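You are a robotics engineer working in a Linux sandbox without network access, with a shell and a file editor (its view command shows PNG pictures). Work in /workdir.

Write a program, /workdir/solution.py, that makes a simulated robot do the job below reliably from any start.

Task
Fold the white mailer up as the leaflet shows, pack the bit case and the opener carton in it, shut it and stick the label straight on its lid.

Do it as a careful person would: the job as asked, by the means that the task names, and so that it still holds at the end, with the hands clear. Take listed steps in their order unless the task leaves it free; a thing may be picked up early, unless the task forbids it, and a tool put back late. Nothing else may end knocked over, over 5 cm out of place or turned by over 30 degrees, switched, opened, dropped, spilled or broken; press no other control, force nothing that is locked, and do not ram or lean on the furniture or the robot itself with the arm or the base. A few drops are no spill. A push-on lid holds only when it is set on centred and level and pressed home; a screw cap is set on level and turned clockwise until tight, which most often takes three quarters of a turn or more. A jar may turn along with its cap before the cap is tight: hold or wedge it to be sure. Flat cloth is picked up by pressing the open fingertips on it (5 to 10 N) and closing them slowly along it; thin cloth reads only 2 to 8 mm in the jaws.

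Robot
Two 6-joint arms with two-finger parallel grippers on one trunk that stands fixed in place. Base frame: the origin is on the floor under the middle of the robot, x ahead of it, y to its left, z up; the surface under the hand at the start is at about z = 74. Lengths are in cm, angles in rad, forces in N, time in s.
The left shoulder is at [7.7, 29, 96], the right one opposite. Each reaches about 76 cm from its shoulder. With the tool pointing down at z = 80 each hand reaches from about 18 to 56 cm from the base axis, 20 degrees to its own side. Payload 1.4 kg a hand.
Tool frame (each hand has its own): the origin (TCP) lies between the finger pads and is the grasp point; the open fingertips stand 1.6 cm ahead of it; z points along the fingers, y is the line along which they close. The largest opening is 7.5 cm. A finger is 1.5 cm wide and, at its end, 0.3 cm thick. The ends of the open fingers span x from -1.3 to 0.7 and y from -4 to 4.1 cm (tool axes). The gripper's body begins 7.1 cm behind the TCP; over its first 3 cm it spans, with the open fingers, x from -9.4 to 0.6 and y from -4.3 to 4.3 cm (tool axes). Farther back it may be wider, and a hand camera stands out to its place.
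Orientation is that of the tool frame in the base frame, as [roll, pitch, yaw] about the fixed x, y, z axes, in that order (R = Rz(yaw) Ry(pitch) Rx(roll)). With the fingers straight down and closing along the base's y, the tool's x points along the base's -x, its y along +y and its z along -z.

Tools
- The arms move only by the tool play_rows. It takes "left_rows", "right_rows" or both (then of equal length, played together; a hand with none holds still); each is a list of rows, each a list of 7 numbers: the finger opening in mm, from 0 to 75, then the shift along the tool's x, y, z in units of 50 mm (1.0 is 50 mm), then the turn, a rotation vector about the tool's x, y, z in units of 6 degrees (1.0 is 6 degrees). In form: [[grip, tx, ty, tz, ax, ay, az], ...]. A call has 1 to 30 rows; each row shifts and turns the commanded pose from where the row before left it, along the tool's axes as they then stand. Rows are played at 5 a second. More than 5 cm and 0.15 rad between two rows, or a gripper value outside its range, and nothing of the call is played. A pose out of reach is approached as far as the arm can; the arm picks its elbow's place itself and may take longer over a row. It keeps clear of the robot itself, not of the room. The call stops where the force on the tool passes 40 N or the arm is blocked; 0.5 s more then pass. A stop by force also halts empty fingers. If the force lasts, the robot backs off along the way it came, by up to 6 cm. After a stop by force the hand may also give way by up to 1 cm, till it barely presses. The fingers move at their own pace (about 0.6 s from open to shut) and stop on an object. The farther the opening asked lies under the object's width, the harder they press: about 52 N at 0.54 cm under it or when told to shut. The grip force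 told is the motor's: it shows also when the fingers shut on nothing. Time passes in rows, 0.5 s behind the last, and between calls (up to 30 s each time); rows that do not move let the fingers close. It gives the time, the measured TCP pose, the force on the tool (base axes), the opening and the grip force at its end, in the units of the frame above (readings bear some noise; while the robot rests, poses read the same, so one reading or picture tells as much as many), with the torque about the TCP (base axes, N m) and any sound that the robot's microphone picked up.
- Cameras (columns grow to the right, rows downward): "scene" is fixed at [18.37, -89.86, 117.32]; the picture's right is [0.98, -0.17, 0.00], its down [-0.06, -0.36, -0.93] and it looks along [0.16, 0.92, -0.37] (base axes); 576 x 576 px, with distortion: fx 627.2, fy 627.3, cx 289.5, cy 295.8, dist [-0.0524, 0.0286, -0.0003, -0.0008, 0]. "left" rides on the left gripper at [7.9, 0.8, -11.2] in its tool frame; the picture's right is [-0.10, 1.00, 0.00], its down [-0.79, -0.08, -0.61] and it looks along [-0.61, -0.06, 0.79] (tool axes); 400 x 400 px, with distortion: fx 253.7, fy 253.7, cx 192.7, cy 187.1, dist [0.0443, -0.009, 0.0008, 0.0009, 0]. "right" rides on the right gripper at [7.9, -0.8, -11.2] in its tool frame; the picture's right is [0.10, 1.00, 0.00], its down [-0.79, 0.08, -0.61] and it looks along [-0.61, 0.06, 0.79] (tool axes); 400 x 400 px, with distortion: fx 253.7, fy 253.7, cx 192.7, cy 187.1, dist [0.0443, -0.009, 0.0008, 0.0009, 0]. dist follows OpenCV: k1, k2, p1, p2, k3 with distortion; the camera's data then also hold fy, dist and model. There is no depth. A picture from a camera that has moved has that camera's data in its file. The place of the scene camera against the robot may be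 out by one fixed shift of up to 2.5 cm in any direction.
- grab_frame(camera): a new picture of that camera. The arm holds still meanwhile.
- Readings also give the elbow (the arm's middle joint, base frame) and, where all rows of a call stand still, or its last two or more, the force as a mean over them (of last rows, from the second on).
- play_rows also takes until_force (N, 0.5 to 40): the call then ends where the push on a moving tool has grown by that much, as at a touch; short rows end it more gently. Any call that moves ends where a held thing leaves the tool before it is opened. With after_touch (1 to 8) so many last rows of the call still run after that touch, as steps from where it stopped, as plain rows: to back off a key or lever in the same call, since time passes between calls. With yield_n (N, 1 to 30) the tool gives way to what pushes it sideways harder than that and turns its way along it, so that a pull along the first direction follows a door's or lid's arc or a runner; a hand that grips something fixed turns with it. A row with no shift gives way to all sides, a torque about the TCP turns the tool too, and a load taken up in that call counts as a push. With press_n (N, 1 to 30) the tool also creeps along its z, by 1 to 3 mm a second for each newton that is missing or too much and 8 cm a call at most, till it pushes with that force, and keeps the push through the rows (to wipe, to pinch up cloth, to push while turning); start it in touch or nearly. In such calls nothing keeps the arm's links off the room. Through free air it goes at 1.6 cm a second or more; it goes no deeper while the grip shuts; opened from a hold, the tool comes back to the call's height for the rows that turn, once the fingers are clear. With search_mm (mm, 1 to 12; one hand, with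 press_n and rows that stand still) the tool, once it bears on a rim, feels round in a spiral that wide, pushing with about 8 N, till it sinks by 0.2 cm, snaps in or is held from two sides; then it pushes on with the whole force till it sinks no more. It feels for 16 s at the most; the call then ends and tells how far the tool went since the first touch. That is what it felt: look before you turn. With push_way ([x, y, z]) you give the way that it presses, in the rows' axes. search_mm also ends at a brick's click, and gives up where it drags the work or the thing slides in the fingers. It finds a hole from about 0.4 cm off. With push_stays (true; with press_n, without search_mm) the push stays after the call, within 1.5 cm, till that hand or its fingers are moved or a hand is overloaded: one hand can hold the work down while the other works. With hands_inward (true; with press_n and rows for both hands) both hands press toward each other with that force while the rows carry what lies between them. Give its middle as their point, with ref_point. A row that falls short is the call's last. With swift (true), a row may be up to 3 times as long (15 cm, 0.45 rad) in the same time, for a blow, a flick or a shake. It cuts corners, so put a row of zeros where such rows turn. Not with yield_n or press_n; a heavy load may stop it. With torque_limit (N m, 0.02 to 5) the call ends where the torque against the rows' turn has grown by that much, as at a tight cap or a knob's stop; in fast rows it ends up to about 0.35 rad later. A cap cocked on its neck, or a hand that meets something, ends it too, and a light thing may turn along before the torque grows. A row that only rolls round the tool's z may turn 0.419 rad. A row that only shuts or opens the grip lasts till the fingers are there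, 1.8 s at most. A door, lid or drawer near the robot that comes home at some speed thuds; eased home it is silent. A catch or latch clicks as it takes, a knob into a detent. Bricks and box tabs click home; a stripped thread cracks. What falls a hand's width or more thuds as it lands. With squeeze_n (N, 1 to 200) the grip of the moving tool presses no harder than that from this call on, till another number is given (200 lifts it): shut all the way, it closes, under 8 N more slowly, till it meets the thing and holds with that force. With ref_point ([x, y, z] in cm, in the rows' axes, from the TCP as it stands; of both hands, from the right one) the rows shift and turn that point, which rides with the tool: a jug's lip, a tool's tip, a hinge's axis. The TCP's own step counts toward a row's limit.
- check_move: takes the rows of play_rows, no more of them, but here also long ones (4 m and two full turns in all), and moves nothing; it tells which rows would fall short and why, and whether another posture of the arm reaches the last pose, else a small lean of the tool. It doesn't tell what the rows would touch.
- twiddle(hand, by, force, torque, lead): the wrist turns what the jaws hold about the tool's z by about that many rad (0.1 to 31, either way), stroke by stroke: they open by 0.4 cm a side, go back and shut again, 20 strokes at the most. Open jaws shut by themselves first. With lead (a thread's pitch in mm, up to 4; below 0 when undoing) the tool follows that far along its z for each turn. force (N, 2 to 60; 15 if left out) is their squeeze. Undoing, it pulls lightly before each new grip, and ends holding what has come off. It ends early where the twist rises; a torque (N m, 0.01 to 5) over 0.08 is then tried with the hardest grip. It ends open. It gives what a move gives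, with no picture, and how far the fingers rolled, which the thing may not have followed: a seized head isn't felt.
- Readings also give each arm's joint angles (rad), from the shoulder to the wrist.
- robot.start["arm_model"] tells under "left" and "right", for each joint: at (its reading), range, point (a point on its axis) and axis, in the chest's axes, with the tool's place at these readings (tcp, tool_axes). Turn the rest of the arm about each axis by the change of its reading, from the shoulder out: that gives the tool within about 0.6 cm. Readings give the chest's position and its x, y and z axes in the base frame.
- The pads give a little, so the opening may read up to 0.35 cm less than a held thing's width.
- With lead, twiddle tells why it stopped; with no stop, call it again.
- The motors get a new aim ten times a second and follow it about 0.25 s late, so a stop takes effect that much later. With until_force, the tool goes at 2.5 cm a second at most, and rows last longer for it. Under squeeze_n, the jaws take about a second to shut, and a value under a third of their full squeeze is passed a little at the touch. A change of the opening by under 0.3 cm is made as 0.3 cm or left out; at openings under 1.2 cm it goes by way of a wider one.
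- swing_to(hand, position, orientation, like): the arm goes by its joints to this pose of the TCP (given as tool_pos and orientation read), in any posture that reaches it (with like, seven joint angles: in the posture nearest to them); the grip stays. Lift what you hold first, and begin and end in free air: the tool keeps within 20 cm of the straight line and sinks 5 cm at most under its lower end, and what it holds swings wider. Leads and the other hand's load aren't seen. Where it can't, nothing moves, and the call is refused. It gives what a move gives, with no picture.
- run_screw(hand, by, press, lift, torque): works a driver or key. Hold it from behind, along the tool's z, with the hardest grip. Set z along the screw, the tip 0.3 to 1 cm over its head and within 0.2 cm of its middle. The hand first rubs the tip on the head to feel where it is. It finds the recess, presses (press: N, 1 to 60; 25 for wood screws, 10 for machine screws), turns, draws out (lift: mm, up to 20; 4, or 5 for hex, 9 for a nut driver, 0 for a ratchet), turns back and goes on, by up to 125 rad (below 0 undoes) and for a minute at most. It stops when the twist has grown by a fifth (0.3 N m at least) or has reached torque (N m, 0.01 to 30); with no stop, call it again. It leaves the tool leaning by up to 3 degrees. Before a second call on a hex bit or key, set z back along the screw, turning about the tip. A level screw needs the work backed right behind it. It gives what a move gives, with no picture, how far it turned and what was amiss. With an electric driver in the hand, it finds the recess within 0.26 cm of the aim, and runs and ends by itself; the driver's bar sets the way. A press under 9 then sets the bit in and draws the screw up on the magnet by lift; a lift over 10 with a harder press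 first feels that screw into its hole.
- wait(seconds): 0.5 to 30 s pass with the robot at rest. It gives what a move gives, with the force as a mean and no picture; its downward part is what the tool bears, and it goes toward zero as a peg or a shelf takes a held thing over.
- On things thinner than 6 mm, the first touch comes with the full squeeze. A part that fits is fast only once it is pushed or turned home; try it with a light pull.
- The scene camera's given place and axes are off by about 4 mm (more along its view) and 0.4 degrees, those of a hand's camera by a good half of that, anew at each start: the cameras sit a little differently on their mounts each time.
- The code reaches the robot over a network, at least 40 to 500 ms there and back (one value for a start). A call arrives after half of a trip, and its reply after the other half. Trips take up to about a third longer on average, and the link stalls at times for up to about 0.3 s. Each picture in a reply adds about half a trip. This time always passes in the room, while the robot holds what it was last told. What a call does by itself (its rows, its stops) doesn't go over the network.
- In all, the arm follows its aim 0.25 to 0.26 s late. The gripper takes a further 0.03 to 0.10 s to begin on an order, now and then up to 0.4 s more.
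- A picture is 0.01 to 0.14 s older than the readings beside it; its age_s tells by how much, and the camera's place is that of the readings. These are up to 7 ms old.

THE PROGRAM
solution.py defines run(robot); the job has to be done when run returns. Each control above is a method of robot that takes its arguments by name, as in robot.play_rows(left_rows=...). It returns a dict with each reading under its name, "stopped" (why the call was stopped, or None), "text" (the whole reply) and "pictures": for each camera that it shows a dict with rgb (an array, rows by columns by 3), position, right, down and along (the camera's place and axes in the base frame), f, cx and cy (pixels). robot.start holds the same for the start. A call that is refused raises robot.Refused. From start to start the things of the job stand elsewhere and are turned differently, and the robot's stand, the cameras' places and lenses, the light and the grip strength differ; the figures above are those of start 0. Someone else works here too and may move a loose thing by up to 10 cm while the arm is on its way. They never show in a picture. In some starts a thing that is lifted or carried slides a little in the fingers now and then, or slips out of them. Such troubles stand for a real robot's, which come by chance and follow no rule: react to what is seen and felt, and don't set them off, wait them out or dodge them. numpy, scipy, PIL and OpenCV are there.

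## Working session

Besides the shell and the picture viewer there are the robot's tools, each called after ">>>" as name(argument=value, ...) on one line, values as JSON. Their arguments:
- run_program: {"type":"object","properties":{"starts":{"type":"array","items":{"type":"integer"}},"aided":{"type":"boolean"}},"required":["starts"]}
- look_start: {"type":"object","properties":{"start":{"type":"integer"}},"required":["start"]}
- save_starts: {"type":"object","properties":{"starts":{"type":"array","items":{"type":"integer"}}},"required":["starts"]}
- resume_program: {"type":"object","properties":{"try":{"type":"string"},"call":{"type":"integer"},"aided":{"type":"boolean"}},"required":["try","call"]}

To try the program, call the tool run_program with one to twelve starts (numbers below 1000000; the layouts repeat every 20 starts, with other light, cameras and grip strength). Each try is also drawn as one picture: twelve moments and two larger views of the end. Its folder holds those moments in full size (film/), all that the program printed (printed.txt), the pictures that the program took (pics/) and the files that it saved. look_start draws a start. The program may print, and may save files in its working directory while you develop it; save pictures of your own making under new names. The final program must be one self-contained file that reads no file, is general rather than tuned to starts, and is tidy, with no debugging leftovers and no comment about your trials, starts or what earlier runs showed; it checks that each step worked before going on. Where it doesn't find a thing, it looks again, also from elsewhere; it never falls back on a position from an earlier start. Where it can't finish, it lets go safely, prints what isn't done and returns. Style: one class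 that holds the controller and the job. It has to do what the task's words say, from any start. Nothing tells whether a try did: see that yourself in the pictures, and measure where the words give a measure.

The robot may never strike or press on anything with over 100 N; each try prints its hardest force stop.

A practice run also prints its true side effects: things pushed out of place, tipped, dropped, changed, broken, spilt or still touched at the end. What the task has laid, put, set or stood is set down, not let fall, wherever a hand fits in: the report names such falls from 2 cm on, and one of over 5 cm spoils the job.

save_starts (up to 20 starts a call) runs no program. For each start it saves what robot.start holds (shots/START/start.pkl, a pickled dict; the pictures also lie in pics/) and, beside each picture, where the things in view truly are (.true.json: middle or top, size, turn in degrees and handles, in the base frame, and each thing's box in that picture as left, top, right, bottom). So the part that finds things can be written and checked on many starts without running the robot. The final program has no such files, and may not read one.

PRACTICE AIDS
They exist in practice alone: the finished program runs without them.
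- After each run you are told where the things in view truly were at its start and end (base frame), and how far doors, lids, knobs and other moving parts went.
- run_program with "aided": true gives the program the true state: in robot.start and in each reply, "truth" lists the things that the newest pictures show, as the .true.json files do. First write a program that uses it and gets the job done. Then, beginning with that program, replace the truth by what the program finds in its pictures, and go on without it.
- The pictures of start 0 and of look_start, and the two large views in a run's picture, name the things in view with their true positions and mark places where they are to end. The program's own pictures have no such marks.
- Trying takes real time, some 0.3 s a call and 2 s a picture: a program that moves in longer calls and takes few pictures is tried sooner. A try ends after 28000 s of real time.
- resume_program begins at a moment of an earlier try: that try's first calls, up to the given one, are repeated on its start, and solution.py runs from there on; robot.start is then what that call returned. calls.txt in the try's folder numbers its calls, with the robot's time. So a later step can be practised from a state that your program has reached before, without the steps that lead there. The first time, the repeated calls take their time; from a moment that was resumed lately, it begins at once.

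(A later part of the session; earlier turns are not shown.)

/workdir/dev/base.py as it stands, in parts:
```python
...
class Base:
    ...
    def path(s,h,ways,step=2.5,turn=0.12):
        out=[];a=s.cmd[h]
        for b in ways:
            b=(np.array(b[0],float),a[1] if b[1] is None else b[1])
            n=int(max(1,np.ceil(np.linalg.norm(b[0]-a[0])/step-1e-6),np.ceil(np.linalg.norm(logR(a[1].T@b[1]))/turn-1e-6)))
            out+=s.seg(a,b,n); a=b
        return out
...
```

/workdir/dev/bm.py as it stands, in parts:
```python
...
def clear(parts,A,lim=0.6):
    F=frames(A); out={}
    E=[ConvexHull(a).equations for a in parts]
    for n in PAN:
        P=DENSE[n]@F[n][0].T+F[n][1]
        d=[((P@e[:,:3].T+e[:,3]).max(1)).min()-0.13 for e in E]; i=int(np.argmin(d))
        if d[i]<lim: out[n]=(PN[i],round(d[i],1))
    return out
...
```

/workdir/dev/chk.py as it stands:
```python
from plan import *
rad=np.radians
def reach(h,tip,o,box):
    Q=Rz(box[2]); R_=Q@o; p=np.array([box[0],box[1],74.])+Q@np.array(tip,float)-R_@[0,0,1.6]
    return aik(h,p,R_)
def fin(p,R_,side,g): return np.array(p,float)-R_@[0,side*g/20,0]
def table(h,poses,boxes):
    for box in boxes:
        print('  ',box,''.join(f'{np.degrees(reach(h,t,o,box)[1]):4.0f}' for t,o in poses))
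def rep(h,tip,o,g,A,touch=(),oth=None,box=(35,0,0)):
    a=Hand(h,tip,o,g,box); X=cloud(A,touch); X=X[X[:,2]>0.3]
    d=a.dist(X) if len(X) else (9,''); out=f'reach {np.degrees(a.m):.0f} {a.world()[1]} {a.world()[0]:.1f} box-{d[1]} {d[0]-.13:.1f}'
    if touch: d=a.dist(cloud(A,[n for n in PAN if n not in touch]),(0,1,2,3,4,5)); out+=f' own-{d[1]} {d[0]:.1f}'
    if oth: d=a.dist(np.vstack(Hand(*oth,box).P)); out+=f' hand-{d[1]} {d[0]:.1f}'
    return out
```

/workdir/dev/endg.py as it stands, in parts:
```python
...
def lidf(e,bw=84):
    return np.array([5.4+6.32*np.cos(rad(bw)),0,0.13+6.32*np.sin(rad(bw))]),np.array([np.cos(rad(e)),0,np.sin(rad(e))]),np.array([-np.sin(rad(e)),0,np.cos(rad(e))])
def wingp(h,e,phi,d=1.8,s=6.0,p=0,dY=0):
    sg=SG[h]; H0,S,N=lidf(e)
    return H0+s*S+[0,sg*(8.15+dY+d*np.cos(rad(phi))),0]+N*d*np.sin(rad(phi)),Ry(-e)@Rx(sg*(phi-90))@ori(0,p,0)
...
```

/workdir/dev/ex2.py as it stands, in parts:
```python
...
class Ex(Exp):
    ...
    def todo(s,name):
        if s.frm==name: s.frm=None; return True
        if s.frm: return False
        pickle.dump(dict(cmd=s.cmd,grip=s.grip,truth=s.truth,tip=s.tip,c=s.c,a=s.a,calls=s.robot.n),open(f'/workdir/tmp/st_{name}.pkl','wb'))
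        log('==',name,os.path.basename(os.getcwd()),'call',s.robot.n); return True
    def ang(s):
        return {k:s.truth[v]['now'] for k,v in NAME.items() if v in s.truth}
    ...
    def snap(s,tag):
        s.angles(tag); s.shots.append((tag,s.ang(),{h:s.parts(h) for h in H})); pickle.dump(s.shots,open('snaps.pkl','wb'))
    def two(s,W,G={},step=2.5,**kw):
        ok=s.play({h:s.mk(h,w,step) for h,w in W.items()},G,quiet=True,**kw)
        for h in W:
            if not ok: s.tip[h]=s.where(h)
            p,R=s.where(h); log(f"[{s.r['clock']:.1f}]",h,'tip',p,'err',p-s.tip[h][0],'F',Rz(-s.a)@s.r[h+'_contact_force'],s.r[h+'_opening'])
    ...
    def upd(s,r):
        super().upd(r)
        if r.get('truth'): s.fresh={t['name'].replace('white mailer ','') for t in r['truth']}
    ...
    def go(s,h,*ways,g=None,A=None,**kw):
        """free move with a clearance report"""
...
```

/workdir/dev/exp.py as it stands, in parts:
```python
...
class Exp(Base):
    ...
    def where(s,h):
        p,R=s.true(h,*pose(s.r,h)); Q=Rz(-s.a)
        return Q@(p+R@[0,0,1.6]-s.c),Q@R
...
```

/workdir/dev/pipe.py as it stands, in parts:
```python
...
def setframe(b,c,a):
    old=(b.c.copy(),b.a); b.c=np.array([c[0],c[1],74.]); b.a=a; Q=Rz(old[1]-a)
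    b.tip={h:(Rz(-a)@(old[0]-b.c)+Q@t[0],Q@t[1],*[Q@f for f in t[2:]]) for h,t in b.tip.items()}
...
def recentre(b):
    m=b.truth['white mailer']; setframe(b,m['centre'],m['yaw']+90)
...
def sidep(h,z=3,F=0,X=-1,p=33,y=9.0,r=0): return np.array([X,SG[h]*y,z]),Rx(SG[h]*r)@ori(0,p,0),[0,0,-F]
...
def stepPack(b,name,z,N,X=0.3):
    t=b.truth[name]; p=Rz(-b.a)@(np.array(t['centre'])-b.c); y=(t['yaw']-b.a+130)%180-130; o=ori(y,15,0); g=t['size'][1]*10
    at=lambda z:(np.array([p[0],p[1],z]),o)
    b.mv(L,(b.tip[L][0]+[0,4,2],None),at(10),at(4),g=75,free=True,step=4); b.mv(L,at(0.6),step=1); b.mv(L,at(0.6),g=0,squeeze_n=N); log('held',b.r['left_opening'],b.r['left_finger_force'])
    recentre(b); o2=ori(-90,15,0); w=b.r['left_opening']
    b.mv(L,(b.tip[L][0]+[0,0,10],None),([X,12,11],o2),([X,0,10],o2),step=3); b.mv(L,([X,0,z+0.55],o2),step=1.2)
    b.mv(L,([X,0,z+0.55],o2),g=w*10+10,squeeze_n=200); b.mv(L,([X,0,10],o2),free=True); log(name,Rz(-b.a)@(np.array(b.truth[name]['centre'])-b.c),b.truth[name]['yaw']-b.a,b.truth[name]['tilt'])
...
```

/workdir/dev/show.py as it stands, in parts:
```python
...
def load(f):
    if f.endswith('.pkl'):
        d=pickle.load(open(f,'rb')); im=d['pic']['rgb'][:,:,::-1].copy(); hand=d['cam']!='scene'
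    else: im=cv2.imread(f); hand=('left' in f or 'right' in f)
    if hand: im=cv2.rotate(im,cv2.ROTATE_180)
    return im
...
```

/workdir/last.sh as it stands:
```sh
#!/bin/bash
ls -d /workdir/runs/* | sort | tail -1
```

>>> resume_program(try="082_start11", call=138, aided=true)

```text
start 11: the program ran to its end; ended at 405 s after 39 calls; force stops 0; side effects: none; picture: runs/084_start11/film.png
truly, at the start (base frame, cm): white mailer middle [37.8, 2.7, 74.1], turned -87.0 degrees; bit case middle [37.4, 34.9, 74.9], turned -164.0 degrees; white mailer inside top [38.2, 2.7, 74.3], turned -87.0 degrees; opener carton middle [54.1, 35.6, 74.9], turned -175.0 degrees; label middle [50.2, -30.5, 81.5], turned -74.0 degrees; white mailer left inner wall middle [36.9, 22.1, 74.1], turned to 0.0 degrees (shut 90.0, open 0.0); white mailer left wall top middle [37.0, 18.6, 74.1], turned to 0.0 degrees (shut 90.0, open 0.0); white mailer left outer wall middle [37.2, 15.1, 74.1], turned to -0.0 degrees (shut 90.0, open 0.0); white mailer left front ear middle [28.8, 13.6, 74.1], turned to -0.0 degrees (shut 90.0, open 0.0); white mailer left back ear middle [45.6, 14.4, 74.1], turned to 0.0 degrees (shut 90.0, open 0.0); white mailer left lid wing middle [54.2, 14.0, 74.1], turned to 0.0 degrees (shut 90.0, open 0.0); white mailer front wall middle [29.3, 2.3, 74.1], turned to 0.0 degrees (shut 90.0, open 0.0); white mailer back wall middle [46.3, 3.1, 74.1], turned to -0.0 degrees (shut 90.0, open 0.0); label feeder middle [54.3, -29.3, 77.7], turned -74.0 degrees; white mailer right inner wall middle [38.7, -16.7, 74.1], turned to 0.0 degrees (shut 90.0, open 0.0); white mailer lid middle [54.7, 3.5, 74.1], turned to -0.0 degrees (shut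 90.0, open 0.0)
truly, at the end (base frame, cm): white mailer middle [35.6, -0.6, 74.1], turned -95.0 degrees; bit case middle [35.1, -0.3, 75.2], turned 83.0 degrees; opener carton middle [35.2, 0.1, 77.1], turned 87.0 degrees; label middle [50.2, -30.5, 81.5], turned -74.0 degrees; white mailer right lid wing middle [42.0, -9.2, 86.0], turned to 94.1 degrees (shut 90.0, open 0.0); white mailer left lid wing middle [43.4, 6.9, 86.0], turned to 91.7 degrees (shut 90.0, open 0.0); white mailer right wall top middle [34.7, -9.6, 80.5], turned to 81.5 degrees (shut 90.0, open 0.0); white mailer right back ear middle [38.0, -9.8, 77.4], turned to 89.4 degrees (shut 90.0, open 0.0); white mailer left wall top middle [36.4, 8.4, 80.5], turned to 80.2 degrees (shut 90.0, open 0.0); white mailer left back ear middle [39.6, 8.1, 77.4], turned to 89.4 degrees (shut 90.0, open 0.0); white mailer right outer wall middle [34.7, -9.9, 77.3], turned to 89.6 degrees (shut 90.0, open 0.0); white mailer right inner wall middle [34.8, -9.2, 77.5], turned to 97.8 degrees (shut 90.0, open 0.0); white mailer left outer wall middle [36.4, 8.8, 77.3], turned to 89.6 degrees (shut 90.0, open 0.0); white mailer left inner wall middle [36.3, 8.0, 77.5], turned to 99.0 degrees (shut 90.0, open 0.0); white mailer lid middle [44.6, -1.4, 84.7], turned to -30.8 degrees (shut 90.0, open 0.0); white mailer left front ear middle [33.2, 8.7, 77.3], turned to 89.5 degrees (shut 90.0, open 0.0)
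truly, parts that move: white mailer left inner wall turns from 90 (shut) to 0 (open) degrees: 0 at the start, 0 to 99 on the way, 99 at the end; white mailer left wall top turns from 90 (shut) to 0 (open) degrees: 0 at the start, 0 to 81.4 on the way, 80.2 at the end; white mailer left outer wall turns from 90 (shut) to 0 (open) degrees: -0 at the start, -0 to 90.1 on the way, 89.6 at the end; white mailer left front ear turns from 90 (shut) to 0 (open) degrees: -0 at the start, -0 to 89.6 on the way, 89.5 at the end; white mailer left back ear turns from 90 (shut) to 0 (open) degrees: 0 at the start, 0 to 89.6 on the way, 89.4 at the end; white mailer left lid wing turns from 90 (shut) to 0 (open) degrees: 0 at the start, 0 to 156.6 on the way, 91.7 at the end; white mailer front wall turns from 90 (shut) to 0 (open) degrees: 0 at the start, 0 to 86.8 on the way, 86.8 at the end; white mailer back wall turns from 90 (shut) to 0 (open) degrees: -0 at the start, -0 to 84.9 on the way, 84.9 at the end
```

```bash
cd /workdir && grep -v ' tip \[' $(./last.sh)/log.txt | cut -c1-220
```

```text
    centred front=87 back=85 lid=-30 Lwing=15 | box [-0.3  0.   0.1] -1 0
held 4.76 16.5
bit case [-0.1  0.2  1.2] 90.0 0
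held 4.14 13.8
opener carton [0.2 0.1 3.1] 90.0 0
== packed4 084_start11 call 157
    ready front=87? back=85? lid=-30? Lwing=13 | box [0.  0.  0.1] 0 0
    astride front=87? back=85? lid=-30 Lwing=13 | box [0.  0.  0.1] 0 0
    pinched front=87? back=85? lid=-31 Lwing=34 Rwing=34 | box [0.  0.  0.2] 0 0
    L125 front=87? back=85 lid=-31 Lwing=124 Rwing=39 | box [-0.   0.2  0.2] 0 0
    R125 front=87? back=85 lid=-31 Lwing=46 Rwing=123 | box [-0.   0.1  0.2] -1 0
    wrenched front=87? back=85? lid=-30? Lwing=65 Rwing=65 | box [0.2 0.  0.1] 0 0
== wrenched4 084_start11 call 168
    ready front=87? back=85? lid=-30? Lwing=65 Rwing=65 | box [0.  0.  0.1] 0 0
    in front=87? back=85? lid=-28 Lwing=86 Rwing=93 | box [0.  0.  0.1] 0 0
    sq front=87? back=85? lid=-32 Lwing=108 Rwing=112 | box [0.  0.  0.1] 0 0
    sq front=87? back=85? lid=-30 Lwing=128 Rwing=132 | box [0.1 0.  0.1] -1 0
    sq front=87? back=85 lid=-31 Lwing=143 Rwing=150 | box [ 0.2 -0.1  0.1] -1 0
    sq front=87? back=85 lid=-30 Lwing=157 Rwing=161 | box [ 0.2 -0.2  0.1] -1 0
    rel front=87? back=85? lid=-31 Lwing=92 Rwing=94 | box [ 0.3 -0.2  0.1] -1 0
== wings4 084_start11 call 177
```

```bash
cd /workdir/dev && cat >> endg.py <<'E'
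def tuckp(e,t,r=2.2,Y=-3.5,p=35):
    H0,S,N=lidf(e); a=rad(e+t)
    return H0+10.43*S+r*np.array([np.cos(a),0,np.sin(a)])+[0,Y,0],Ry(90-e-t)@ori(90,p,0)
def sqp(h,e,Y,n,g=None,s=5.2,p=60,f=15):
    sg=SG[h]; H0,S,N=lidf(e); o=Ry(90-e)@Rz(sg*f)@ori(-90*sg,p,0)
    if g is None: g=10*((8.15-Y)*np.sin(rad(f))+(n+0.2)*np.cos(rad(f)))
    return (H0+s*S+[0,sg*Y,0]+N*n-g/20*(N*np.cos(rad(f))-[0,sg*np.sin(rad(f)),0]),o),g
E
python - <<'E'
from endg import *
B=[(32,0,0),(35,0,0),(35,-5,0)]
for p in (20,35,50):
    print('tuck',p); table(R,[tuckp(54,20,7,-5,p),tuckp(54,30,7,-5,p),tuckp(54,30,p=p),tuckp(50,70,p=p),tuckp(46,112,p=p),tuckp(54,112,p=p)],B)
A=dict(front=87,back=84,lid=-38,**{k+n:90 for k in 'LR' for n in ('fear','bear','outer','top','inner')})
for p in (20,35,50): print(rep(R,*tuckp(46,112,p=p),0,{**A,'tuck':112},('tuck',),(L,[-1,9,3],ori(0,33,0),10),(35,0,0)))
print('carry'); table(L,[sqp(L,e,Y,1.3)[0] for e in (54,80,100,120,135,145) for Y in (4.6,12)],B)
for e in (120,130,140):
    t,g=sqp(L,e,4.6,1.3); print(e,rep(L,*t,int(g),{**A,'lid':e-84,'Lwing':160,'Rwing':160,'tuck':62},('Lwing','lid'),(R,*sqp(R,e,4.6,1.3)[0],int(g)),(35,0,0)))
    t,g=sqp(L,e,9,2.0,g=30); print(e,rep(L,*t,int(g),{**A,'lid':e-84,'Lwing':92,'Rwing':92,'tuck':62},('Lwing','lid'),(R,*sqp(R,e,4.6,1.3)[0],int(g)),(35,0,0)))
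for f in (90,125): print(rep(L,*wingp(L,54,f,p=-10),0,{**A,'lid':-30,'Lwing':f,'tuck':62},('Lwing',),None,(35,0,0)),rep(L,*wingp(L,54,f,p=0,s=5.2),0,{**A,'lid':-30,'Lwing':f,'tuck':62},('Lwing',),None,(35,0,0)))
E
```

```text
tuck 20
   (32, 0, 0)  -31  -5  11  62  34  21
   (35, 0, 0)  -43 -23  -9  60  39  22
   (35, -5, 0)  -36 -16   6  55  30  16
tuck 35
   (32, 0, 0)  -17  14  27  57  26  10
   (35, 0, 0)  -29   5  20  56  29  13
   (35, -5, 0)  -24   5  19  51  25   8
tuck 50
   (32, 0, 0)   11  30  40  49  18   3
   (35, 0, 0)   -4  23  37  54  21   8
   (35, -5, 0)   -9  17  30  48  20   5
reach 39 plate 8.5 box-tip 1.1 own-body 4.6 hand-body 1.4
reach 29 plate 8.1 box-tip 1.1 own-body 4.3 hand-fin 3.7
reach 21 plate 8.2 box-tip 0.9 own-body 4.2 hand-fin 5.4
carry
   (32, 0, 0)   32  30  41  34  29  24  13   6 -14 -28 -38 -57
   (35, 0, 0)   31  30  40  34  36  31  19  13  -7 -15 -28 -42
   (35, -5, 0)   33  31  44  38  40  32  26  16  -1 -13 -20 -36
120 reach 19 table 6.8 box-fin -0.6 own-body 3.6 hand-tip 7.6
120 reach 15 table 6.6 box-tip 1.8 own-body 7.4 hand-tip 11.5
130 reach 4 plate 4.5 box-fin -0.6 own-body 3.6 hand-tip 7.6
130 reach 2 plate 4.5 box-tip 1.3 own-body 7.4 hand-tip 11.5
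140 reach -18 plate 1.6 box-fin -0.6 own-body 3.6 hand-tip 7.6
140 reach -25 plate 1.5 box-tip 0.7 own-body 7.4 hand-tip 11.5
reach 56 plate 11.0 box-fin 1.4 own-body 4.9 reach 45 plate 10.1 box-tip 1.7 own-body 5.2
reach 23 table 12.6 box-fin -0.3 own-body 4.9 reach 27 table 9.5 box-body 0.8 own-body 5.1
```

```bash
cd /workdir && cat >> dev/pipe.py <<'E'
from endg import tuckp
def stepTuck(b,to=(34,0),a=0,p=42):
    b.mv(R,([-3,-24,16],ori(30,15,0)),free=True); b.mv(R,([-3,-36,18],ori(60,30,0)),free=True)
    recentre(b); X=b.where(L)[0][0]
    b.mv(L,sidep(L,3,X=X),sidep(L,4,X=X)); setframe(b,to,a); b.mv(L,sidep(L,4,X=X),sidep(L,3,X=X),sidep(L,3,12,X=X),step=2); recentre(b)
    A=b.ang(); e=A['back']+A['lid']; T=lambda e,t,**k:tuckp(e,t,p=p,**k)
    b.go(R,T(e,32,r=4,Y=-16),T(e,32,r=2.2,Y=-11),g=75); b.mv(R,T(e,32),step=1.5); b.snap('astride')
    b.mv(R,T(e,32),g=0); b.snap('pinched')
    b.mv(R,*[T(e+(47-e)*k,32+78*k) for k in np.linspace(0.1,1,10)]); b.snap('folded'); b.upd(b.robot.wait(seconds=3))
    b.mv(R,*[T(47+(e-47)*k,110-48*k) for k in np.linspace(0.2,1,5)]); b.mv(R,T(e,62),g=30); b.mv(R,T(e,62,r=5,Y=-12),([-3,-30,16],ori(30,15,0)),free=True); b.snap('rel')
    X=b.where(L)[0][0]; b.mv(L,sidep(L,3,X=X)); b.mv(L,sidep(L,3,X=X),g=35); b.mv(L,sidep(L,11,X=X),free=True)
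def stepWings(b):
    recentre(b); A=b.ang(); e=A['back']+A['lid']; W=lambda h,f,**k:wingp(h,e,f,p=-3,s=5.3,**k)
    up=lambda w,z:(w[0]+[0,0,z],w[1])
    b.two({L:[([-2,14,14],ori(-30,20,0)),up(W(L,28,dY=9),2),W(L,28,dY=5)],R:[([-2,-24,16],ori(30,20,0)),up(W(R,28,dY=9),2),W(R,28,dY=5)]},{L:75,R:75})
    b.two({h:[W(h,28),W(h,35)] for h in H},step=1.2); b.snap('astride')
    b.two({h:[W(h,35)] for h in H},{L:0,R:0}); b.snap('pinched')
    b.two({L:[W(L,f) for f in np.linspace(45,120,9)],R:[W(R,40)]}); b.snap('L125'); b.upd(b.robot.wait(seconds=3))
    b.two({L:[W(L,f) for f in np.linspace(110,45,8)],R:[W(R,f) for f in np.linspace(40,110,8)]+[W(R,120)]}); b.snap('R125'); b.upd(b.robot.wait(seconds=3))
    b.two({L:[W(L,65)],R:[W(R,f) for f in np.linspace(110,65,6)]}); b.two({h:[W(h,65)] for h in H},{L:30,R:30})
    b.two({h:[W(h,65,d=8)] for h in H}); b.snap('wrenched')
def stepSqueeze(b,top=125):
    recentre(b); A=b.ang(); e=A['back']+A['lid']; S=lambda h,e,Y,n,g=None:sqp(h,e,Y,n,g,s=4.6,p=77,f=20)
    b.two({h:[(wingp(h,e,50,d=10,p=-10)[0],None),S(h,e,14,3.6,g=50)[0]] for h in H},{L:50,R:50}); b.snap('ready')
    b.two({h:[S(h,e,8.5,3.6,g=50)[0]] for h in H},step=1); b.snap('in')
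    for Y,n in ((7,3.5),(5.8,2.8),(5,2),(4.6,1.3)):
        g=S(L,e,Y,n)[1]; b.two({h:[S(h,e,Y,n)[0]] for h in H},{L:g,R:g},step=0.5); b.snap('sq')
    for e1,e2 in ((e+8,85),(93,top)):
        b.two({h:[S(h,x,4.6,1.3)[0] for x in np.linspace(e1,e2,5)] for h in H}); b.snap('fwd')
    b.upd(b.robot.wait(seconds=4))
    b.two({h:[S(h,top-5,5.8,2.8,g=50)[0],S(h,top-15,8,3.2,g=50)[0],S(h,top-15,14,3.2,g=50)[0]] for h in H},{L:50,R:50},step=1.2); b.snap('rel'); b.pic('scene')
E
cat > solution.py <<'E'
import sys; sys.path.insert(0,'/workdir/dev')
from pipe import *
def run(robot):
    b=Ex(robot,11,'right4'); b.quiet=[k+n for k in 'LR' for n in ('fear','bear','outer','inner','top')]
    b.todo('right4'); stepTuck(b)
    stepPack(b,'bit case',0.26,20); stepPack(b,'opener carton',2.16,10)
    b.todo('packed5'); stepWings(b)
    b.todo('wrenched5'); stepSqueeze(b)
    b.todo('wings5')
E
```

```text
(no output)
```

>>> resume_program(try="082_start11", call=138, aided=true)

```text
start 11: the program crashed; ended at 315 s after 4 calls; force stops 0; side effects: swap box left side is still touched; swap box left inner is still touched; picture: runs/085_start11/film.png
truly, at the start (base frame, cm): white mailer middle [37.8, 2.7, 74.1], turned -87.0 degrees; bit case middle [37.4, 34.9, 74.9], turned -164.0 degrees; white mailer inside top [38.2, 2.7, 74.3], turned -87.0 degrees; opener carton middle [54.1, 35.6, 74.9], turned -175.0 degrees; label middle [50.2, -30.5, 81.5], turned -74.0 degrees; white mailer left inner wall middle [36.9, 22.1, 74.1], turned to 0.0 degrees (shut 90.0, open 0.0); white mailer left wall top middle [37.0, 18.6, 74.1], turned to 0.0 degrees (shut 90.0, open 0.0); white mailer left outer wall middle [37.2, 15.1, 74.1], turned to -0.0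 degrees (shut 90.0, open 0.0); white mailer left front ear middle [28.8, 13.6, 74.1], turned to -0.0 degrees (shut 90.0, open 0.0); white mailer left back ear middle [45.6, 14.4, 74.1], turned to 0.0 degrees (shut 90.0, open 0.0); white mailer left lid wing middle [54.2, 14.0, 74.1], turned to 0.0 degrees (shut 90.0, open 0.0); white mailer front wall middle [29.3, 2.3, 74.1], turned to 0.0 degrees (shut 90.0, open 0.0); white mailer back wall middle [46.3, 3.1, 74.1], turned to -0.0 degrees (shut 90.0, open 0.0); label feeder middle [54.3, -29.3, 77.7], turned -74.0 degrees; white mailer right inner wall middle [38.7, -16.7, 74.1], turned to 0.0 degrees (shut 90.0, open 0.0); white mailer lid middle [54.7, 3.5, 74.1], turned to -0.0 degrees (shut 90.0, open 0.0)
truly, at the end (base frame, cm): white mailer middle [33.7, 0.0, 74.2], turned -91.0 degrees; bit case middle [37.4, 34.9, 74.9], turned -164.0 degrees; white mailer inside top [34.1, -0.1, 74.3], turned -91.0 degrees; opener carton middle [54.1, 35.6, 74.9], turned -175.0 degrees; label middle [50.2, -30.5, 81.5], turned -74.0 degrees; white mailer left front ear middle [30.7, 9.0, 77.4], turned to 89.5 degrees (shut 90.0, open 0.0); white mailer left wall top middle [33.9, 9.0, 80.6], turned to 81.4 degrees (shut 90.0, open 0.0); white mailer left inner wall middle [33.8, 8.6, 77.5], turned to 99.0 degrees (shut 90.0, open 0.0); white mailer left outer wall middle [33.8, 9.3, 77.4], turned to 89.8 degrees (shut 90.0, open 0.0); white mailer left back ear middle [37.1, 8.9, 77.4], turned to 89.5 degrees (shut 90.0, open 0.0); white mailer front wall middle [28.2, 0.0, 77.4], turned to 86.8 degrees (shut 90.0, open 0.0); white mailer back wall middle [39.4, -0.1, 77.3], turned to 84.9 degrees (shut 90.0, open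 0.0); white mailer left lid wing middle [42.4, 10.3, 85.0], turned to 15.0 degrees (shut 90.0, open 0.0); white mailer lid middle [42.8, -0.1, 84.7], turned to -30.2 degrees (shut 90.0, open 0.0); white mailer right lid wing middle [42.7, -10.7, 84.7], turned to 0.0 degrees (shut 90.0, open 0.0); white mailer right inner wall middle [33.6, -8.7, 77.5], turned to 97.8 degrees (shut 90.0, open 0.0)
truly, parts that move: white mailer left inner wall turns from 90 (shut) to 0 (open) degrees: 0 at the start, 0 to 99 on the way, 99 at the end; white mailer left wall top turns from 90 (shut) to 0 (open) degrees: 0 at the start, 0 to 81.4 on the way, 81.4 at the end; white mailer left outer wall turns from 90 (shut) to 0 (open) degrees: -0 at the start, -0 to 90.1 on the way, 89.8 at the end; white mailer left front ear turns from 90 (shut) to 0 (open) degrees: -0 at the start, -0 to 89.6 on the way, 89.5 at the end; white mailer left back ear turns from 90 (shut) to 0 (open) degrees: 0 at the start, 0 to 89.6 on the way, 89.5 at the end; white mailer left lid wing turns from 90 (shut) to 0 (open) degrees: 0 at the start, 0 to 15 on the way, 15 at the end; white mailer front wall turns from 90 (shut) to 0 (open) degrees: 0 at the start, 0 to 86.8 on the way, 86.8 at the end; white mailer back wall turns from 90 (shut) to 0 (open) degrees: -0 at the start, -0 to 84.9 on the way, 84.9 at the end
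Traceback (most recent call last):
  File "solution.py", line 5, in run
    b.todo('right4'); stepTuck(b)
                      ~~~~~~~~^^^
  File "/workdir/dev/pipe.py", line 396, in stepTuck
    b.mv(L,sidep(L,3,X=X),sidep(L,4,X=X)); setframe(b,to,a); b.mv(L,sidep(L,4,X=X),sidep(L,3,X=X),sidep(L,3,12,X=X),step=2); recentre(b)
                                                             ~~~~^^^^^^^^^^^^^^^^^^^^^^^^^^^^^^^^^^^^^^^^^^^^^^^^^^^^^^^^^^
  File "/workdir/dev/exp.py", line 53, in mv
    if not ok and not s.lenient: raise Halt()
                                 ^^^^^^^^^^^^
exp.Halt
```

```bash
cd /workdir && grep -v ' tip \[' $(./last.sh)/log.txt | cut -c1-220
```

```text
[315.1] left cmd [30.7  9.8 77.6] err [ 1.4 -0.6  1.1] rot [-0.9 -3.3  0.4] F [-5.1, 0.4, 14.0] open 0.87 ["left hand out of reach: row 13 (row 13: the arm would meet the robot's body; short by 0.5 cm and 0.017 rad)"]
```

```bash
cd /workdir && sed -i 's/def stepTuck(b,to=(34,0),a=0,p=42)/def stepTuck(b,to=(36,0),a=0,p=46)/' dev/pipe.py
```

```text
(no output)
```

>>> resume_program(try="082_start11", call=138, aided=true)

```text
start 11: the program ran to its end; ended at 432 s after 50 calls; force stops 0; side effects: swap box right dust is still touched; swap box left dust is still touched; picture: runs/086_start11/film.png
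truly, at the start (base frame, cm): white mailer middle [37.8, 2.7, 74.1], turned -87.0 degrees; bit case middle [37.4, 34.9, 74.9], turned -164.0 degrees; white mailer inside top [38.2, 2.7, 74.3], turned -87.0 degrees; opener carton middle [54.1, 35.6, 74.9], turned -175.0 degrees; label middle [50.2, -30.5, 81.5], turned -74.0 degrees; white mailer left inner wall middle [36.9, 22.1, 74.1], turned to 0.0 degrees (shut 90.0, open 0.0); white mailer left wall top middle [37.0, 18.6, 74.1], turned to 0.0 degrees (shut 90.0, open 0.0); white mailer left outer wall middle [37.2, 15.1, 74.1], turned to -0.0 degrees (shut 90.0, open 0.0); white mailer left front ear middle [28.8, 13.6, 74.1], turned to -0.0 degrees (shut 90.0, open 0.0); white mailer left back ear middle [45.6, 14.4, 74.1], turned to 0.0 degrees (shut 90.0, open 0.0); white mailer left lid wing middle [54.2, 14.0, 74.1], turned to 0.0 degrees (shut 90.0, open 0.0); white mailer front wall middle [29.3, 2.3, 74.1], turned to 0.0 degrees (shut 90.0, open 0.0); white mailer back wall middle [46.3, 3.1, 74.1], turned to -0.0 degrees (shut 90.0, open 0.0); label feeder middle [54.3, -29.3, 77.7], turned -74.0 degrees; white mailer right inner wall middle [38.7, -16.7, 74.1], turned to 0.0 degrees (shut 90.0, open 0.0); white mailer lid middle [54.7, 3.5, 74.1], turned to -0.0 degrees (shut 90.0, open 0.0)
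truly, at the end (base frame, cm): white mailer middle [37.3, -0.4, 74.5], turned -90.0 degrees; bit case middle [39.9, -0.1, 75.4], turned 91.0 degrees; opener carton middle [40.8, 0.2, 77.2], turned 90.0 degrees; label middle [50.2, -30.5, 81.5], turned -74.0 degrees; white mailer left wall top middle [37.7, 8.7, 80.8], turned to 80.3 degrees (shut 90.0, open 0.0); white mailer right wall top middle [37.7, -9.4, 80.8], turned to 81.5 degrees (shut 90.0, open 0.0); white mailer right lid wing middle [45.8, -9.7, 85.6], turned to 61.1 degrees (shut 90.0, open 0.0); white mailer left lid wing middle [45.7, 8.9, 85.7], turned to 62.5 degrees (shut 90.0, open 0.0); white mailer left inner wall middle [37.5, 8.3, 77.8], turned to 99.0 degrees (shut 90.0, open 0.0); white mailer right back ear middle [40.9, -9.4, 77.5], turned to 89.4 degrees (shut 90.0, open 0.0); white mailer left outer wall middle [37.5, 9.0, 77.6], turned to 89.6 degrees (shut 90.0, open 0.0); white mailer right inner wall middle [37.5, -9.0, 77.8], turned to 97.8 degrees (shut 90.0, open 0.0); white mailer right outer wall middle [37.5, -9.7, 77.6], turned to 89.6 degrees (shut 90.0, open 0.0); white mailer left front ear middle [34.3, 8.6, 77.8], turned to 89.5 degrees (shut 90.0, open 0.0); white mailer lid middle [47.2, -0.3, 84.3], turned to -32.0 degrees (shut 90.0, open 0.0); white mailer back wall middle [43.2, -0.3, 77.3], turned to 84.0 degrees (shut 90.0, open 0.0)
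truly, parts that move: white mailer left inner wall turns from 90 (shut) to 0 (open) degrees: 0 at the start, 0 to 99 on the way, 99 at the end; white mailer left wall top turns from 90 (shut) to 0 (open) degrees: 0 at the start, 0 to 81.5 on the way, 80.3 at the end; white mailer left outer wall turns from 90 (shut) to 0 (open) degrees: -0 at the start, -0 to 90.2 on the way, 89.6 at the end; white mailer left front ear turns from 90 (shut) to 0 (open) degrees: -0 at the start, -0 to 89.7 on the way, 89.5 at the end; white mailer left back ear turns from 90 (shut) to 0 (open) degrees: 0 at the start, 0 to 89.7 on the way, 89.4 at the end; white mailer left lid wing turns from 90 (shut) to 0 (open) degrees: 0 at the start, 0 to 118.6 on the way, 62.5 at the end; white mailer front wall turns from 90 (shut) to 0 (open) degrees: 0 at the start, 0 to 86.8 on the way, 86.8 at the end; white mailer back wall turns from 90 (shut) to 0 (open) degrees: -0 at the start, -0 to 84.9 on the way, 84 at the end
```

```bash
cd /workdir && grep -v ' tip \[' $(./last.sh)/log.txt | cut -c1-220
```

```text
    astride front=87 back=85 lid=-30 Lwing=15 | box [0.1 0.  0.2] 0 0
    pinched front=87 back=84 lid=-26 tuck=27 Lwing=15 | box [ 0.2 -0.1  0.1] 0 0
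    folded front=87 back=84 lid=-36 tuck=109 Lwing=15 | box [ 0.2 -0.1  0.3] 0 1
    rel front=87 back=84 lid=-29 tuck=61? Lwing=15 | box [ 0.3 -0.1  0.2] 0 0
held 4.76 15.9
bit case [0.1 0.3 1.2] 89.0 0
held 4.12 13.2
opener carton [0.5 0.2 3.1] 90.0 0
== packed5 086_start11 call 167
    astride front=87? back=84? lid=-30 tuck=57? Lwing=12 | box [0.  0.  0.1] 0 0
    pinched front=87? back=84? lid=-31 tuck=57? Lwing=34 Rwing=35 | box [-0.2  0.5  0.1] 1 0
    L125 front=87? back=84 lid=-30 tuck=57 Lwing=118 Rwing=41 | box [-0.2  0.4  0.3] 2 1
    R125 front=87? back=84 lid=-32 tuck=57 Lwing=42 Rwing=122 | box [ 0.  -0.1  0.3] 3 1
    wrenched front=87? back=84? lid=-28? tuck=57? Lwing=62 Rwing=66 | box [ 0.1 -0.1  0.1] 3 0
== wrenched5 086_start11 call 177
    ready front=87? back=84? lid=-28? tuck=57? Lwing=62 Rwing=66 | box [0.  0.  0.1] 0 0
    in front=87? back=84? lid=-28 tuck=57? Lwing=85 Rwing=86 | box [0.  0.  0.1] 0 0
    sq front=87? back=84? lid=-30 tuck=57? Lwing=106 Rwing=107 | box [0.  0.  0.1] 0 0
    sq front=87? back=84? lid=-35 tuck=57? Lwing=108 Rwing=108 | box [0.4 0.  1.5] 0 15
    sq front=87? back=84? lid=-35? tuck=57? Lwing=68 Rwing=74 | box [1.  0.1 2.5] 0 26
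    sq front=87? back=84? lid=-32 tuck=57? Lwing=67 Rwing=71 | box [1.  0.1 2.6] 0 27
    fwd front=87? back=84? lid=-32 tuck=57? Lwing=67 Rwing=66 | box [0.5 0.1 1.2] 0 12
!!! reach left -0.4081481109759717 [  20.    51.3  150.3 -111.4   42.8  -30.2]
!!! reach right -0.5001651058090419 [  20.4   51.   153.4 -116.7   45.2  -29.6]
[425.1] left cmd [39.4  6.5 83.7] err [ 1.2 -0.1  0.9] rot [ 0.4 14.6 -0.3] F [1.5, 0.7, 2.6] open 2.6 ['left hand out of reach: row 7 (row 7: joint 4 at its end (1 is at the shoulder); short by 0.3 cm and 0.035 rad)', '
[425.1] right cmd [38.8 -7.  84.8] err [1.5 0.  0.8] rot [-0.2 17.2  0.2] F [1.3, -0.6, 3.1] open 2.6 ['left hand out of reach: row 7 (row 7: joint 4 at its end (1 is at the shoulder); short by 0.3 cm and 0.035 rad)', 'r
    fwd front=87? back=84? lid=-32 tuck=57? Lwing=65 Rwing=64 | box [0.5 0.  0.2] 0 1
!!! reach left -0.31374426370315733 [  16.4   47.4  151.8 -106.    39.1  -27.9]
!!! reach right -0.4025804985116985 [  16.6   46.9  155.  -111.1   41.4  -27.3]
[431.3] left cmd [39.8 16.4 84.3] err [ 0.7 -9.8  0.2] rot [ 1.1 -1.  -0.1] F [0.3, 0.5, 1.2] open 4.99 ['left hand out of reach: row 1 (row 1: joint 4 at its end (1 is at the shoulder); short by 1.0 cm and 0.07 rad)', '
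[431.3] right cmd [ 39.3 -16.9  85. ] err [1.  9.9 0.7] rot [ 0.1  1.2 -0.2] F [0.4, -0.6, 1.3] open 4.99 ['left hand out of reach: row 1 (row 1: joint 4 at its end (1 is at the shoulder); short by 1.0 cm and 0.07 rad)',
    rel front=87? back=84? lid=-32? tuck=57? Lwing=62 Rwing=61 | box [0.7 0.  0.5] 0 4
== wings5 086_start11 call 188
```

```bash
cd /workdir/dev && python - <<'E'
import pickle
from endg import *
S=pickle.load(open('/workdir/runs/086_start11/snaps.pkl','rb'))
for i,(tag,A,P) in enumerate(S):
    if tag in('in','sq'): print(i,tag,{h:{k:(v[0],float(v[1])) for k,v in clear(P[h],A,0.8).items()} for h in P})
A=dict(front=87,back=84,lid=-30,**{k+n:90 for k in 'LR' for n in ('fear','bear','outer','top','inner')})
for s,p,f in ((4.6,77,20),(4.6,85,15),(4.0,77,10),(5.2,60,15)):
  for Y,n,w in ((5.8,2.8,130),(4.6,1.3,160)):
    t,g=sqp(L,54,Y,n,s=s,p=p,f=f); print(s,p,f,rep(L,*t,int(g),{**A,'Lwing':w,'tuck':58},('Lwing','lid'),None,(36,0,0)))
E
grep -A12 '== wrenched5' $(../last.sh)/log.txt | cut -c1-150; sed -n '/== wrenched5/,$p' $(../last.sh)/log.txt | sed -n '13,19p' | cut -c1-150
```

```text
10 in {'left': {'Lwing': ('tip', -0.2)}, 'right': {'Rwing': ('tip', -0.2)}}
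11 sq {'left': {'lid': ('tip', 0.0), 'Lwing': ('tip', -0.1)}, 'right': {'lid': ('tip', 0.1), 'Rwing': ('tip', -0.1)}}
12 sq {'left': {'lid': ('tip', -0.3), 'Lwing': ('tip', -0.3)}, 'right': {'lid': ('tip', -0.3), 'Rwing': ('tip', -0.2)}}
13 sq {'left': {'lid': ('tip', -0.3), 'Lwing': ('mid', -0.4)}, 'right': {'lid': ('tip', -0.3), 'Rwing': ('mid', -0.8)}}
14 sq {'left': {'lid': ('mid', -0.4), 'Lwing': ('fin', -0.9)}, 'right': {'lid': ('mid', -0.4), 'tuck': ('fin', 0.8), 'Rwing': ('mid', -0.9)}}
4.6 77 20 reach 28 table 7.2 box-fin 2.1 own-body 6.2
4.6 77 20 reach 29 table 6.6 box-fin 0.5 own-body 4.6
4.6 85 15 reach 21 table 4.8 box-mid 2.8 own-body 6.7
4.6 85 15 reach 22 table 4.3 box-mid 1.7 own-body 5.1
4.0 77 10 reach 17 table 5.3 box-fin 2.2 own-body 5.5
4.0 77 10 reach 18 table 4.8 box-fin 0.8 own-body 4.1
5.2 60 15 reach 31 table 10.7 box-fin -0.2 own-body 4.9
5.2 60 15 reach 31 table 10.1 box-fin -0.7 own-body 3.6
== wrenched5 086_start11 call 177
[413.6] left tip [ 7.6 14.9 10.8] err [ 0.   0.  -0.2] F [-3.6 -1.4  0.1] 5.01
[413.6] right tip [  7.8 -14.8  10.8] err [ 0.2  0.  -0.1] F [-4.4  2.1  1.4] 5.01
    ready front=87? back=84? lid=-28? tuck=57? Lwing=62 Rwing=66 | box [0.  0.  0.1] 0 0
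[415.6] left tip [ 7.5  9.4 10.8] err [-0.1  0.  -0.2] F [ 3.2  1.2 -2.1] 4.99
[415.6] right tip [ 7.7 -9.4 10.8] err [ 0.1 -0.1 -0.1] F [ 1.7 -0.9  1.9] 4.99
    in front=87? back=84? lid=-28 tuck=57? Lwing=85 Rwing=86 | box [0.  0.  0.1] 0 0
[417.1] left tip [ 7.2  7.7 10.9] err [-0.   0.1 -0.3] F [ 1.1  2.2 -2.2] 3.91
[417.1] right tip [ 7.2 -7.7 10.9] err [-0.  -0.  -0.2] F [ 3.2 -1.8 -1.7] 3.91
    sq front=87? back=84? lid=-30 tuck=57? Lwing=106 Rwing=107 | box [0.  0.  0.1] 0 0
[418.4] left tip [ 7.7  6.6 10.7] err [ 0.   0.1 -0.1] F [-3.5  2.4  1.9] 3.61
[418.4] right tip [ 7.7 -6.5 10.8] err [-0.  -0.1 -0. ] F [-4.3 -1.4  0.7] 3.61
    sq front=87? back=84? lid=-35 tuck=57? Lwing=108 Rwing=108 | box [0.4 0.  1.5] 0 15
    sq front=87? back=84? lid=-35 tuck=57? Lwing=108 Rwing=108 | box [0.4 0.  1.5] 0 15
[419.8] left tip [ 8.   5.5 10.6] err [-0.2 -0.1  0. ] F [-3.   1.6  2.6] 3.1
[419.8] right tip [ 8.2 -5.5 10.5] err [ 0.   0.  -0.1] F [-2.7 -0.3  1.6] 3.1
    sq front=87? back=84? lid=-35? tuck=57? Lwing=68 Rwing=74 | box [1.  0.1 2.5] 0 26
[420.9] left tip [ 8.6  5.  10.2] err [ 0. -0. -0.] F [-5.2  0.7  1.4] 2.6
[420.9] right tip [ 8.6 -5.  10.3] err [ 0.  0. -0.] F [-4.1 -1.   1.2] 2.6
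    sq front=87? back=84? lid=-32 tuck=57? Lwing=67 Rwing=71 | box [1.  0.1 2.6] 0 27
```

```bash
cd /workdir/dev && python - <<'E'
from endg import *
B=[(36,0,0),(39,0,0),(42,0,0)]
for p,f in ((75,12),(75,0),(70,0),(70,-10)):
    print(p,f); table(L,[sqp(L,e,Y,1.3,s=4.6,p=p,f=f)[0] for e in (54,80,100,115,125,135) for Y in (4.6,13)],B)
E
```

```text
75 12
   (36, 0, 0)   21  17  27  18  31  18   9  19  -7  -4 -22 -26
   (39, 0, 0)   21  17  26  18  30  18  15  19   0   3 -14 -17
   (42, 0, 0)   20  17  25  18  29  18  21  18   6  10  -8 -10
75 0
   (36, 0, 0)   10   4  16  13  21  13  25  13  26  14  12  14
   (39, 0, 0)   10  -5  16  13  20  13  23  13  26  14  19  14
   (42, 0, 0)   10 -24  15  13  19  13  22  13  24  14  25  14
70 0
   (36, 0, 0)   14   3  20  18  26  19  30  19  27  20  17  20
   (39, 0, 0)   14  -7  20  18  25  18  29  19  32  20  23  20
   (42, 0, 0)   14 -24  20  18  24  18  28  19  30  19  29  20
70 -10
   (36, 0, 0)   -9 -39  16   6  21   8  26   9  29  10  29  10
   (39, 0, 0)  -28 -46  16   2  21   8  25   8  28   9  31   9
   (42, 0, 0)  -35 -46  16  -7  21   7  25   8  27   8  30   8
```

```bash
cd /workdir && cat >> dev/pipe.py <<'E'
def stepSqueeze(b,top=135):
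    recentre(b); A=b.ang(); e=A['back']+A['lid']; S=lambda h,e,Y,n,g=None:sqp(h,e,Y,n,g,s=4.8,p=73,f=np.interp(e,[80,115],[12,0]))
    b.two({h:[(wingp(h,e,50,d=10,p=-10)[0],None),S(h,e,13.5,3.5,g=55)[0]] for h in H},{L:55,R:55}); b.snap('ready')
    b.two({h:[S(h,e,8.5,3.5,g=55)[0],S(h,e,6.1,3.3,g=55)[0]] for h in H},step=1); b.snap('in')
    for Y,n in ((5.6,2.8),(5,2),(4.6,1.3)):
        g=S(L,e,Y,n)[1]; b.two({h:[S(h,e,Y,n)[0]] for h in H},{L:g,R:g},step=0.5); b.snap('sq')
    for e1,e2 in ((e+8,85),(93,110),(115,top)):
        g=S(L,e2,4.6,1.3)[1]; b.two({h:[S(h,x,4.6,1.3)[0] for x in np.linspace(e1,e2,4)] for h in H},{L:g,R:g}); b.snap('fwd')
    b.upd(b.robot.wait(seconds=4))
    b.two({h:[S(h,top-5,5.8,2.8,g=40)[0],S(h,top-15,8,3.2,g=40)[0],S(h,top-15,14,3.2,g=40)[0]] for h in H},{L:40,R:40},step=1.2); b.snap('rel'); b.pic('scene')
def pushp(e,s=5.5,F=0,Y=3.5,bw=85):
    H0,S,N=lidf(e,bw); return H0+s*S-N*0.55+[0,Y,0],ori(-90,45,0),[0,0,-F]
def tipp(e,t,bw=85):
    H0,S,N=lidf(e,bw); a=rad(e+t); return H0+10.43*S+5.7*np.array([np.cos(a),0,np.sin(a)])
def stepShut(b,e1=137):
    recentre(b); A=b.ang(); e=A['back']+A['lid']; t=A['tuck']; o=ori(90,45,0)
    G=lambda t,dx=0:(tipp(e1,t)+[-0.4+dx,-3.5,-1.3],o)
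    b.go(L,([6,20,16],None),([8,12,14],pushp(0)[1]),pushp(e-25)[:2],g=0)
    b.go(R,([-6,-20,13],None),([-10,-12,11],o),G(t,-2.5),g=0)
    b.mv(L,*[pushp(x) for x in np.linspace(e-10,e1,6)],step=1); b.snap('pushed')
    b.mv(R,G(t,-0.3),*[G(x) for x in np.linspace(t,85,4)],step=0.8); b.snap('85')
    b.mv(R,*[G(x) for x in np.linspace(90,106,3)],step=0.8); b.snap('106'); b.pic('scene')
    b.mv(L,*[pushp(x) for x in np.linspace(e1+5,152,3)],step=0.5); b.snap('152')
    b.mv(L,*[pushp(x) for x in np.linspace(157,165,2)],step=0.5); b.snap('165')
    b.mv(R,(b.tip[R][0]+[-3,0,1],o),([-8,-14,12],o),free=True); b.snap('off')
    b.mv(L,pushp(172),pushp(180),pushp(180,F=12),step=0.5); b.snap('down')
    b.mv(L,pushp(170,9),pushp(180,9),pushp(180,9,15),step=1); b.snap('down'); b.upd(b.robot.wait(seconds=6))
    b.mv(L,pushp(180,9),pushp(160,9),pushp(130,9),step=0.7); b.snap('rel'); b.upd(b.robot.wait(seconds=3)); b.snap('later'); b.pic('scene')
E
cat > solution.py <<'E'
import sys; sys.path.insert(0,'/workdir/dev')
from pipe import *
def run(robot):
    b=Ex(robot,11,'wrenched5'); b.quiet=[k+n for k in 'LR' for n in ('fear','bear','outer','inner','top')]
    b.todo('wrenched5'); stepSqueeze(b)
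    b.todo('wings5'); stepShut(b)
    b.todo('shut5')
E
```

```text
(no output)
```

>>> resume_program(try="086_start11", call=177, aided=true)

```text
start 11: the program crashed; ended at 436 s after 12 calls; force stops 0; side effects: none; picture: runs/087_start11/film.png
truly, at the start (base frame, cm): white mailer middle [37.8, 2.7, 74.1], turned -87.0 degrees; bit case middle [37.4, 34.9, 74.9], turned -164.0 degrees; white mailer inside top [38.2, 2.7, 74.3], turned -87.0 degrees; opener carton middle [54.1, 35.6, 74.9], turned -175.0 degrees; label middle [50.2, -30.5, 81.5], turned -74.0 degrees; white mailer left inner wall middle [36.9, 22.1, 74.1], turned to 0.0 degrees (shut 90.0, open 0.0); white mailer left wall top middle [37.0, 18.6, 74.1], turned to 0.0 degrees (shut 90.0, open 0.0); white mailer left outer wall middle [37.2, 15.1, 74.1], turned to -0.0 degrees (shut 90.0, open 0.0); white mailer left front ear middle [28.8, 13.6, 74.1], turned to -0.0 degrees (shut 90.0, open 0.0); white mailer left back ear middle [45.6, 14.4, 74.1], turned to 0.0 degrees (shut 90.0, open 0.0); white mailer left lid wing middle [54.2, 14.0, 74.1], turned to 0.0 degrees (shut 90.0, open 0.0); white mailer front wall middle [29.3, 2.3, 74.1], turned to 0.0 degrees (shut 90.0, open 0.0); white mailer back wall middle [46.3, 3.1, 74.1], turned to -0.0 degrees (shut 90.0, open 0.0); label feeder middle [54.3, -29.3, 77.7], turned -74.0 degrees; white mailer right inner wall middle [38.7, -16.7, 74.1], turned to 0.0 degrees (shut 90.0, open 0.0); white mailer lid middle [54.7, 3.5, 74.1], turned to -0.0 degrees (shut 90.0, open 0.0)
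truly, at the end (base frame, cm): white mailer middle [36.5, 0.2, 74.1], turned -89.0 degrees; bit case middle [36.2, 0.4, 75.2], turned 91.0 degrees; opener carton middle [36.3, 0.5, 77.1], turned 95.0 degrees; label middle [50.2, -30.5, 81.5], turned -74.0 degrees; white mailer right lid wing middle [38.8, -7.9, 84.9], turned to 92.5 degrees (shut 90.0, open 0.0); white mailer right wall top middle [36.7, -8.8, 80.5], turned to 81.5 degrees (shut 90.0, open 0.0); white mailer right outer wall middle [36.7, -9.2, 77.3], turned to 89.6 degrees (shut 90.0, open 0.0); white mailer right back ear middle [39.9, -8.8, 77.3], turned to 89.5 degrees (shut 90.0, open 0.0); white mailer right inner wall middle [36.7, -8.5, 77.5], turned to 97.8 degrees (shut 90.0, open 0.0); white mailer left lid wing middle [38.5, 8.1, 84.9], turned to 98.0 degrees (shut 90.0, open 0.0); white mailer left wall top middle [36.3, 9.2, 80.5], turned to 80.3 degrees (shut 90.0, open 0.0); white mailer left back ear middle [39.5, 9.3, 77.3], turned to 89.5 degrees (shut 90.0, open 0.0); white mailer left outer wall middle [36.3, 9.5, 77.3], turned to 89.6 degrees (shut 90.0, open 0.0); white mailer left inner wall middle [36.3, 8.8, 77.5], turned to 99.0 degrees (shut 90.0, open 0.0); white mailer lid middle [40.9, 0.3, 85.5], turned to 18.0 degrees (shut 90.0, open 0.0); white mailer left front ear middle [33.1, 9.1, 77.3], turned to 89.5 degrees (shut 90.0, open 0.0)
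truly, parts that move: white mailer left inner wall turns from 90 (shut) to 0 (open) degrees: 0 at the start, 0 to 99 on the way, 99 at the end; white mailer left wall top turns from 90 (shut) to 0 (open) degrees: 0 at the start, 0 to 81.5 on the way, 80.3 at the end; white mailer left outer wall turns from 90 (shut) to 0 (open) degrees: -0 at the start, -0 to 90.2 on the way, 89.6 at the end; white mailer left front ear turns from 90 (shut) to 0 (open) degrees: -0 at the start, -0 to 89.7 on the way, 89.5 at the end; white mailer left back ear turns from 90 (shut) to 0 (open) degrees: 0 at the start, 0 to 89.7 on the way, 89.5 at the end; white mailer left lid wing turns from 90 (shut) to 0 (open) degrees: 0 at the start, 0 to 167.1 on the way, 98 at the end; white mailer front wall turns from 90 (shut) to 0 (open) degrees: 0 at the start, 0 to 86.8 on the way, 86.8 at the end; white mailer back wall turns from 90 (shut) to 0 (open) degrees: -0 at the start, -0 to 84.9 on the way, 84.1 at the end
Traceback (most recent call last):
  File "solution.py", line 6, in run
    b.todo('wings5'); stepShut(b)
                      ~~~~~~~~^^^
  File "/workdir/dev/pipe.py", line 440, in stepShut
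    b.go(L,([6,20,16],None),([8,12,14],pushp(0)[1]),pushp(e-25)[:2],g=0)
    ~~~~^^^^^^^^^^^^^^^^^^^^^^^^^^^^^^^^^^^^^^^^^^^^^^^^^^^^^^^^^^^^^^^^
  File "/workdir/dev/ex2.py", line 86, in go
    return s.mv(h,*ways,g=g,free=True,**kw)
           ~~~~^^^^^^^^^^^^^^^^^^^^^^^^^^^^
  File "/workdir/dev/exp.py", line 53, in mv
    if not ok and not s.lenient: raise Halt()
                                 ^^^^^^^^^^^^
exp.Halt
```

```bash
cd /workdir && grep -v ' tip \[' $(./last.sh)/log.txt | cut -c1-220
```

```text
    ready front=87? back=84? lid=-28? tuck=57? Lwing=62 Rwing=66 | box [0.  0.  0.1] 0 0
    in front=87? back=84? lid=-34 tuck=57 Lwing=115 Rwing=119 | box [0.  0.  0.2] 0 0
    sq front=87? back=84? lid=-34 tuck=57 Lwing=126 Rwing=126 | box [0.1 0.1 0.1] 0 0
    sq front=87? back=84 lid=-29 tuck=57 Lwing=148 Rwing=140 | box [0.3 0.4 0.1] 0 0
    sq front=87? back=84 lid=-29 tuck=57 Lwing=161 Rwing=156 | box [0.2 0.6 0.1] 0 0
    fwd front=87? back=84? lid=-2 tuck=57 Lwing=163 Rwing=156 | box [0.1 0.5 0.1] 0 0
    fwd front=87? back=84? lid=22 tuck=57? Lwing=162 Rwing=162 | box [-0.2  0.4  0.1] 0 0
    fwd front=87? back=84? lid=43 tuck=57? Lwing=167 Rwing=161 | box [-0.2  0.5  0.2] 0 0
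    rel front=87? back=84? lid=43? tuck=57? Lwing=98 Rwing=92 | box [-0.1  0.6  0.1] 1 0
== wings5 087_start11 call 188
!!! reach left -0.3109947274638061 [ -12.7   27.   110.8   59.1   13.9 -135.8]
[435.9] left cmd [41.8  5.3 87.4] err [-0.4 14.7  0.9] rot [-27.3 -29.7  -5.9] F [0.0, -0.4, -2.1] open 0.0 ['left hand out of reach: row 3 (row 3: joint 6 at its end (1 is at the shoulder); short by 1.0 cm and 0.0 rad)'
```

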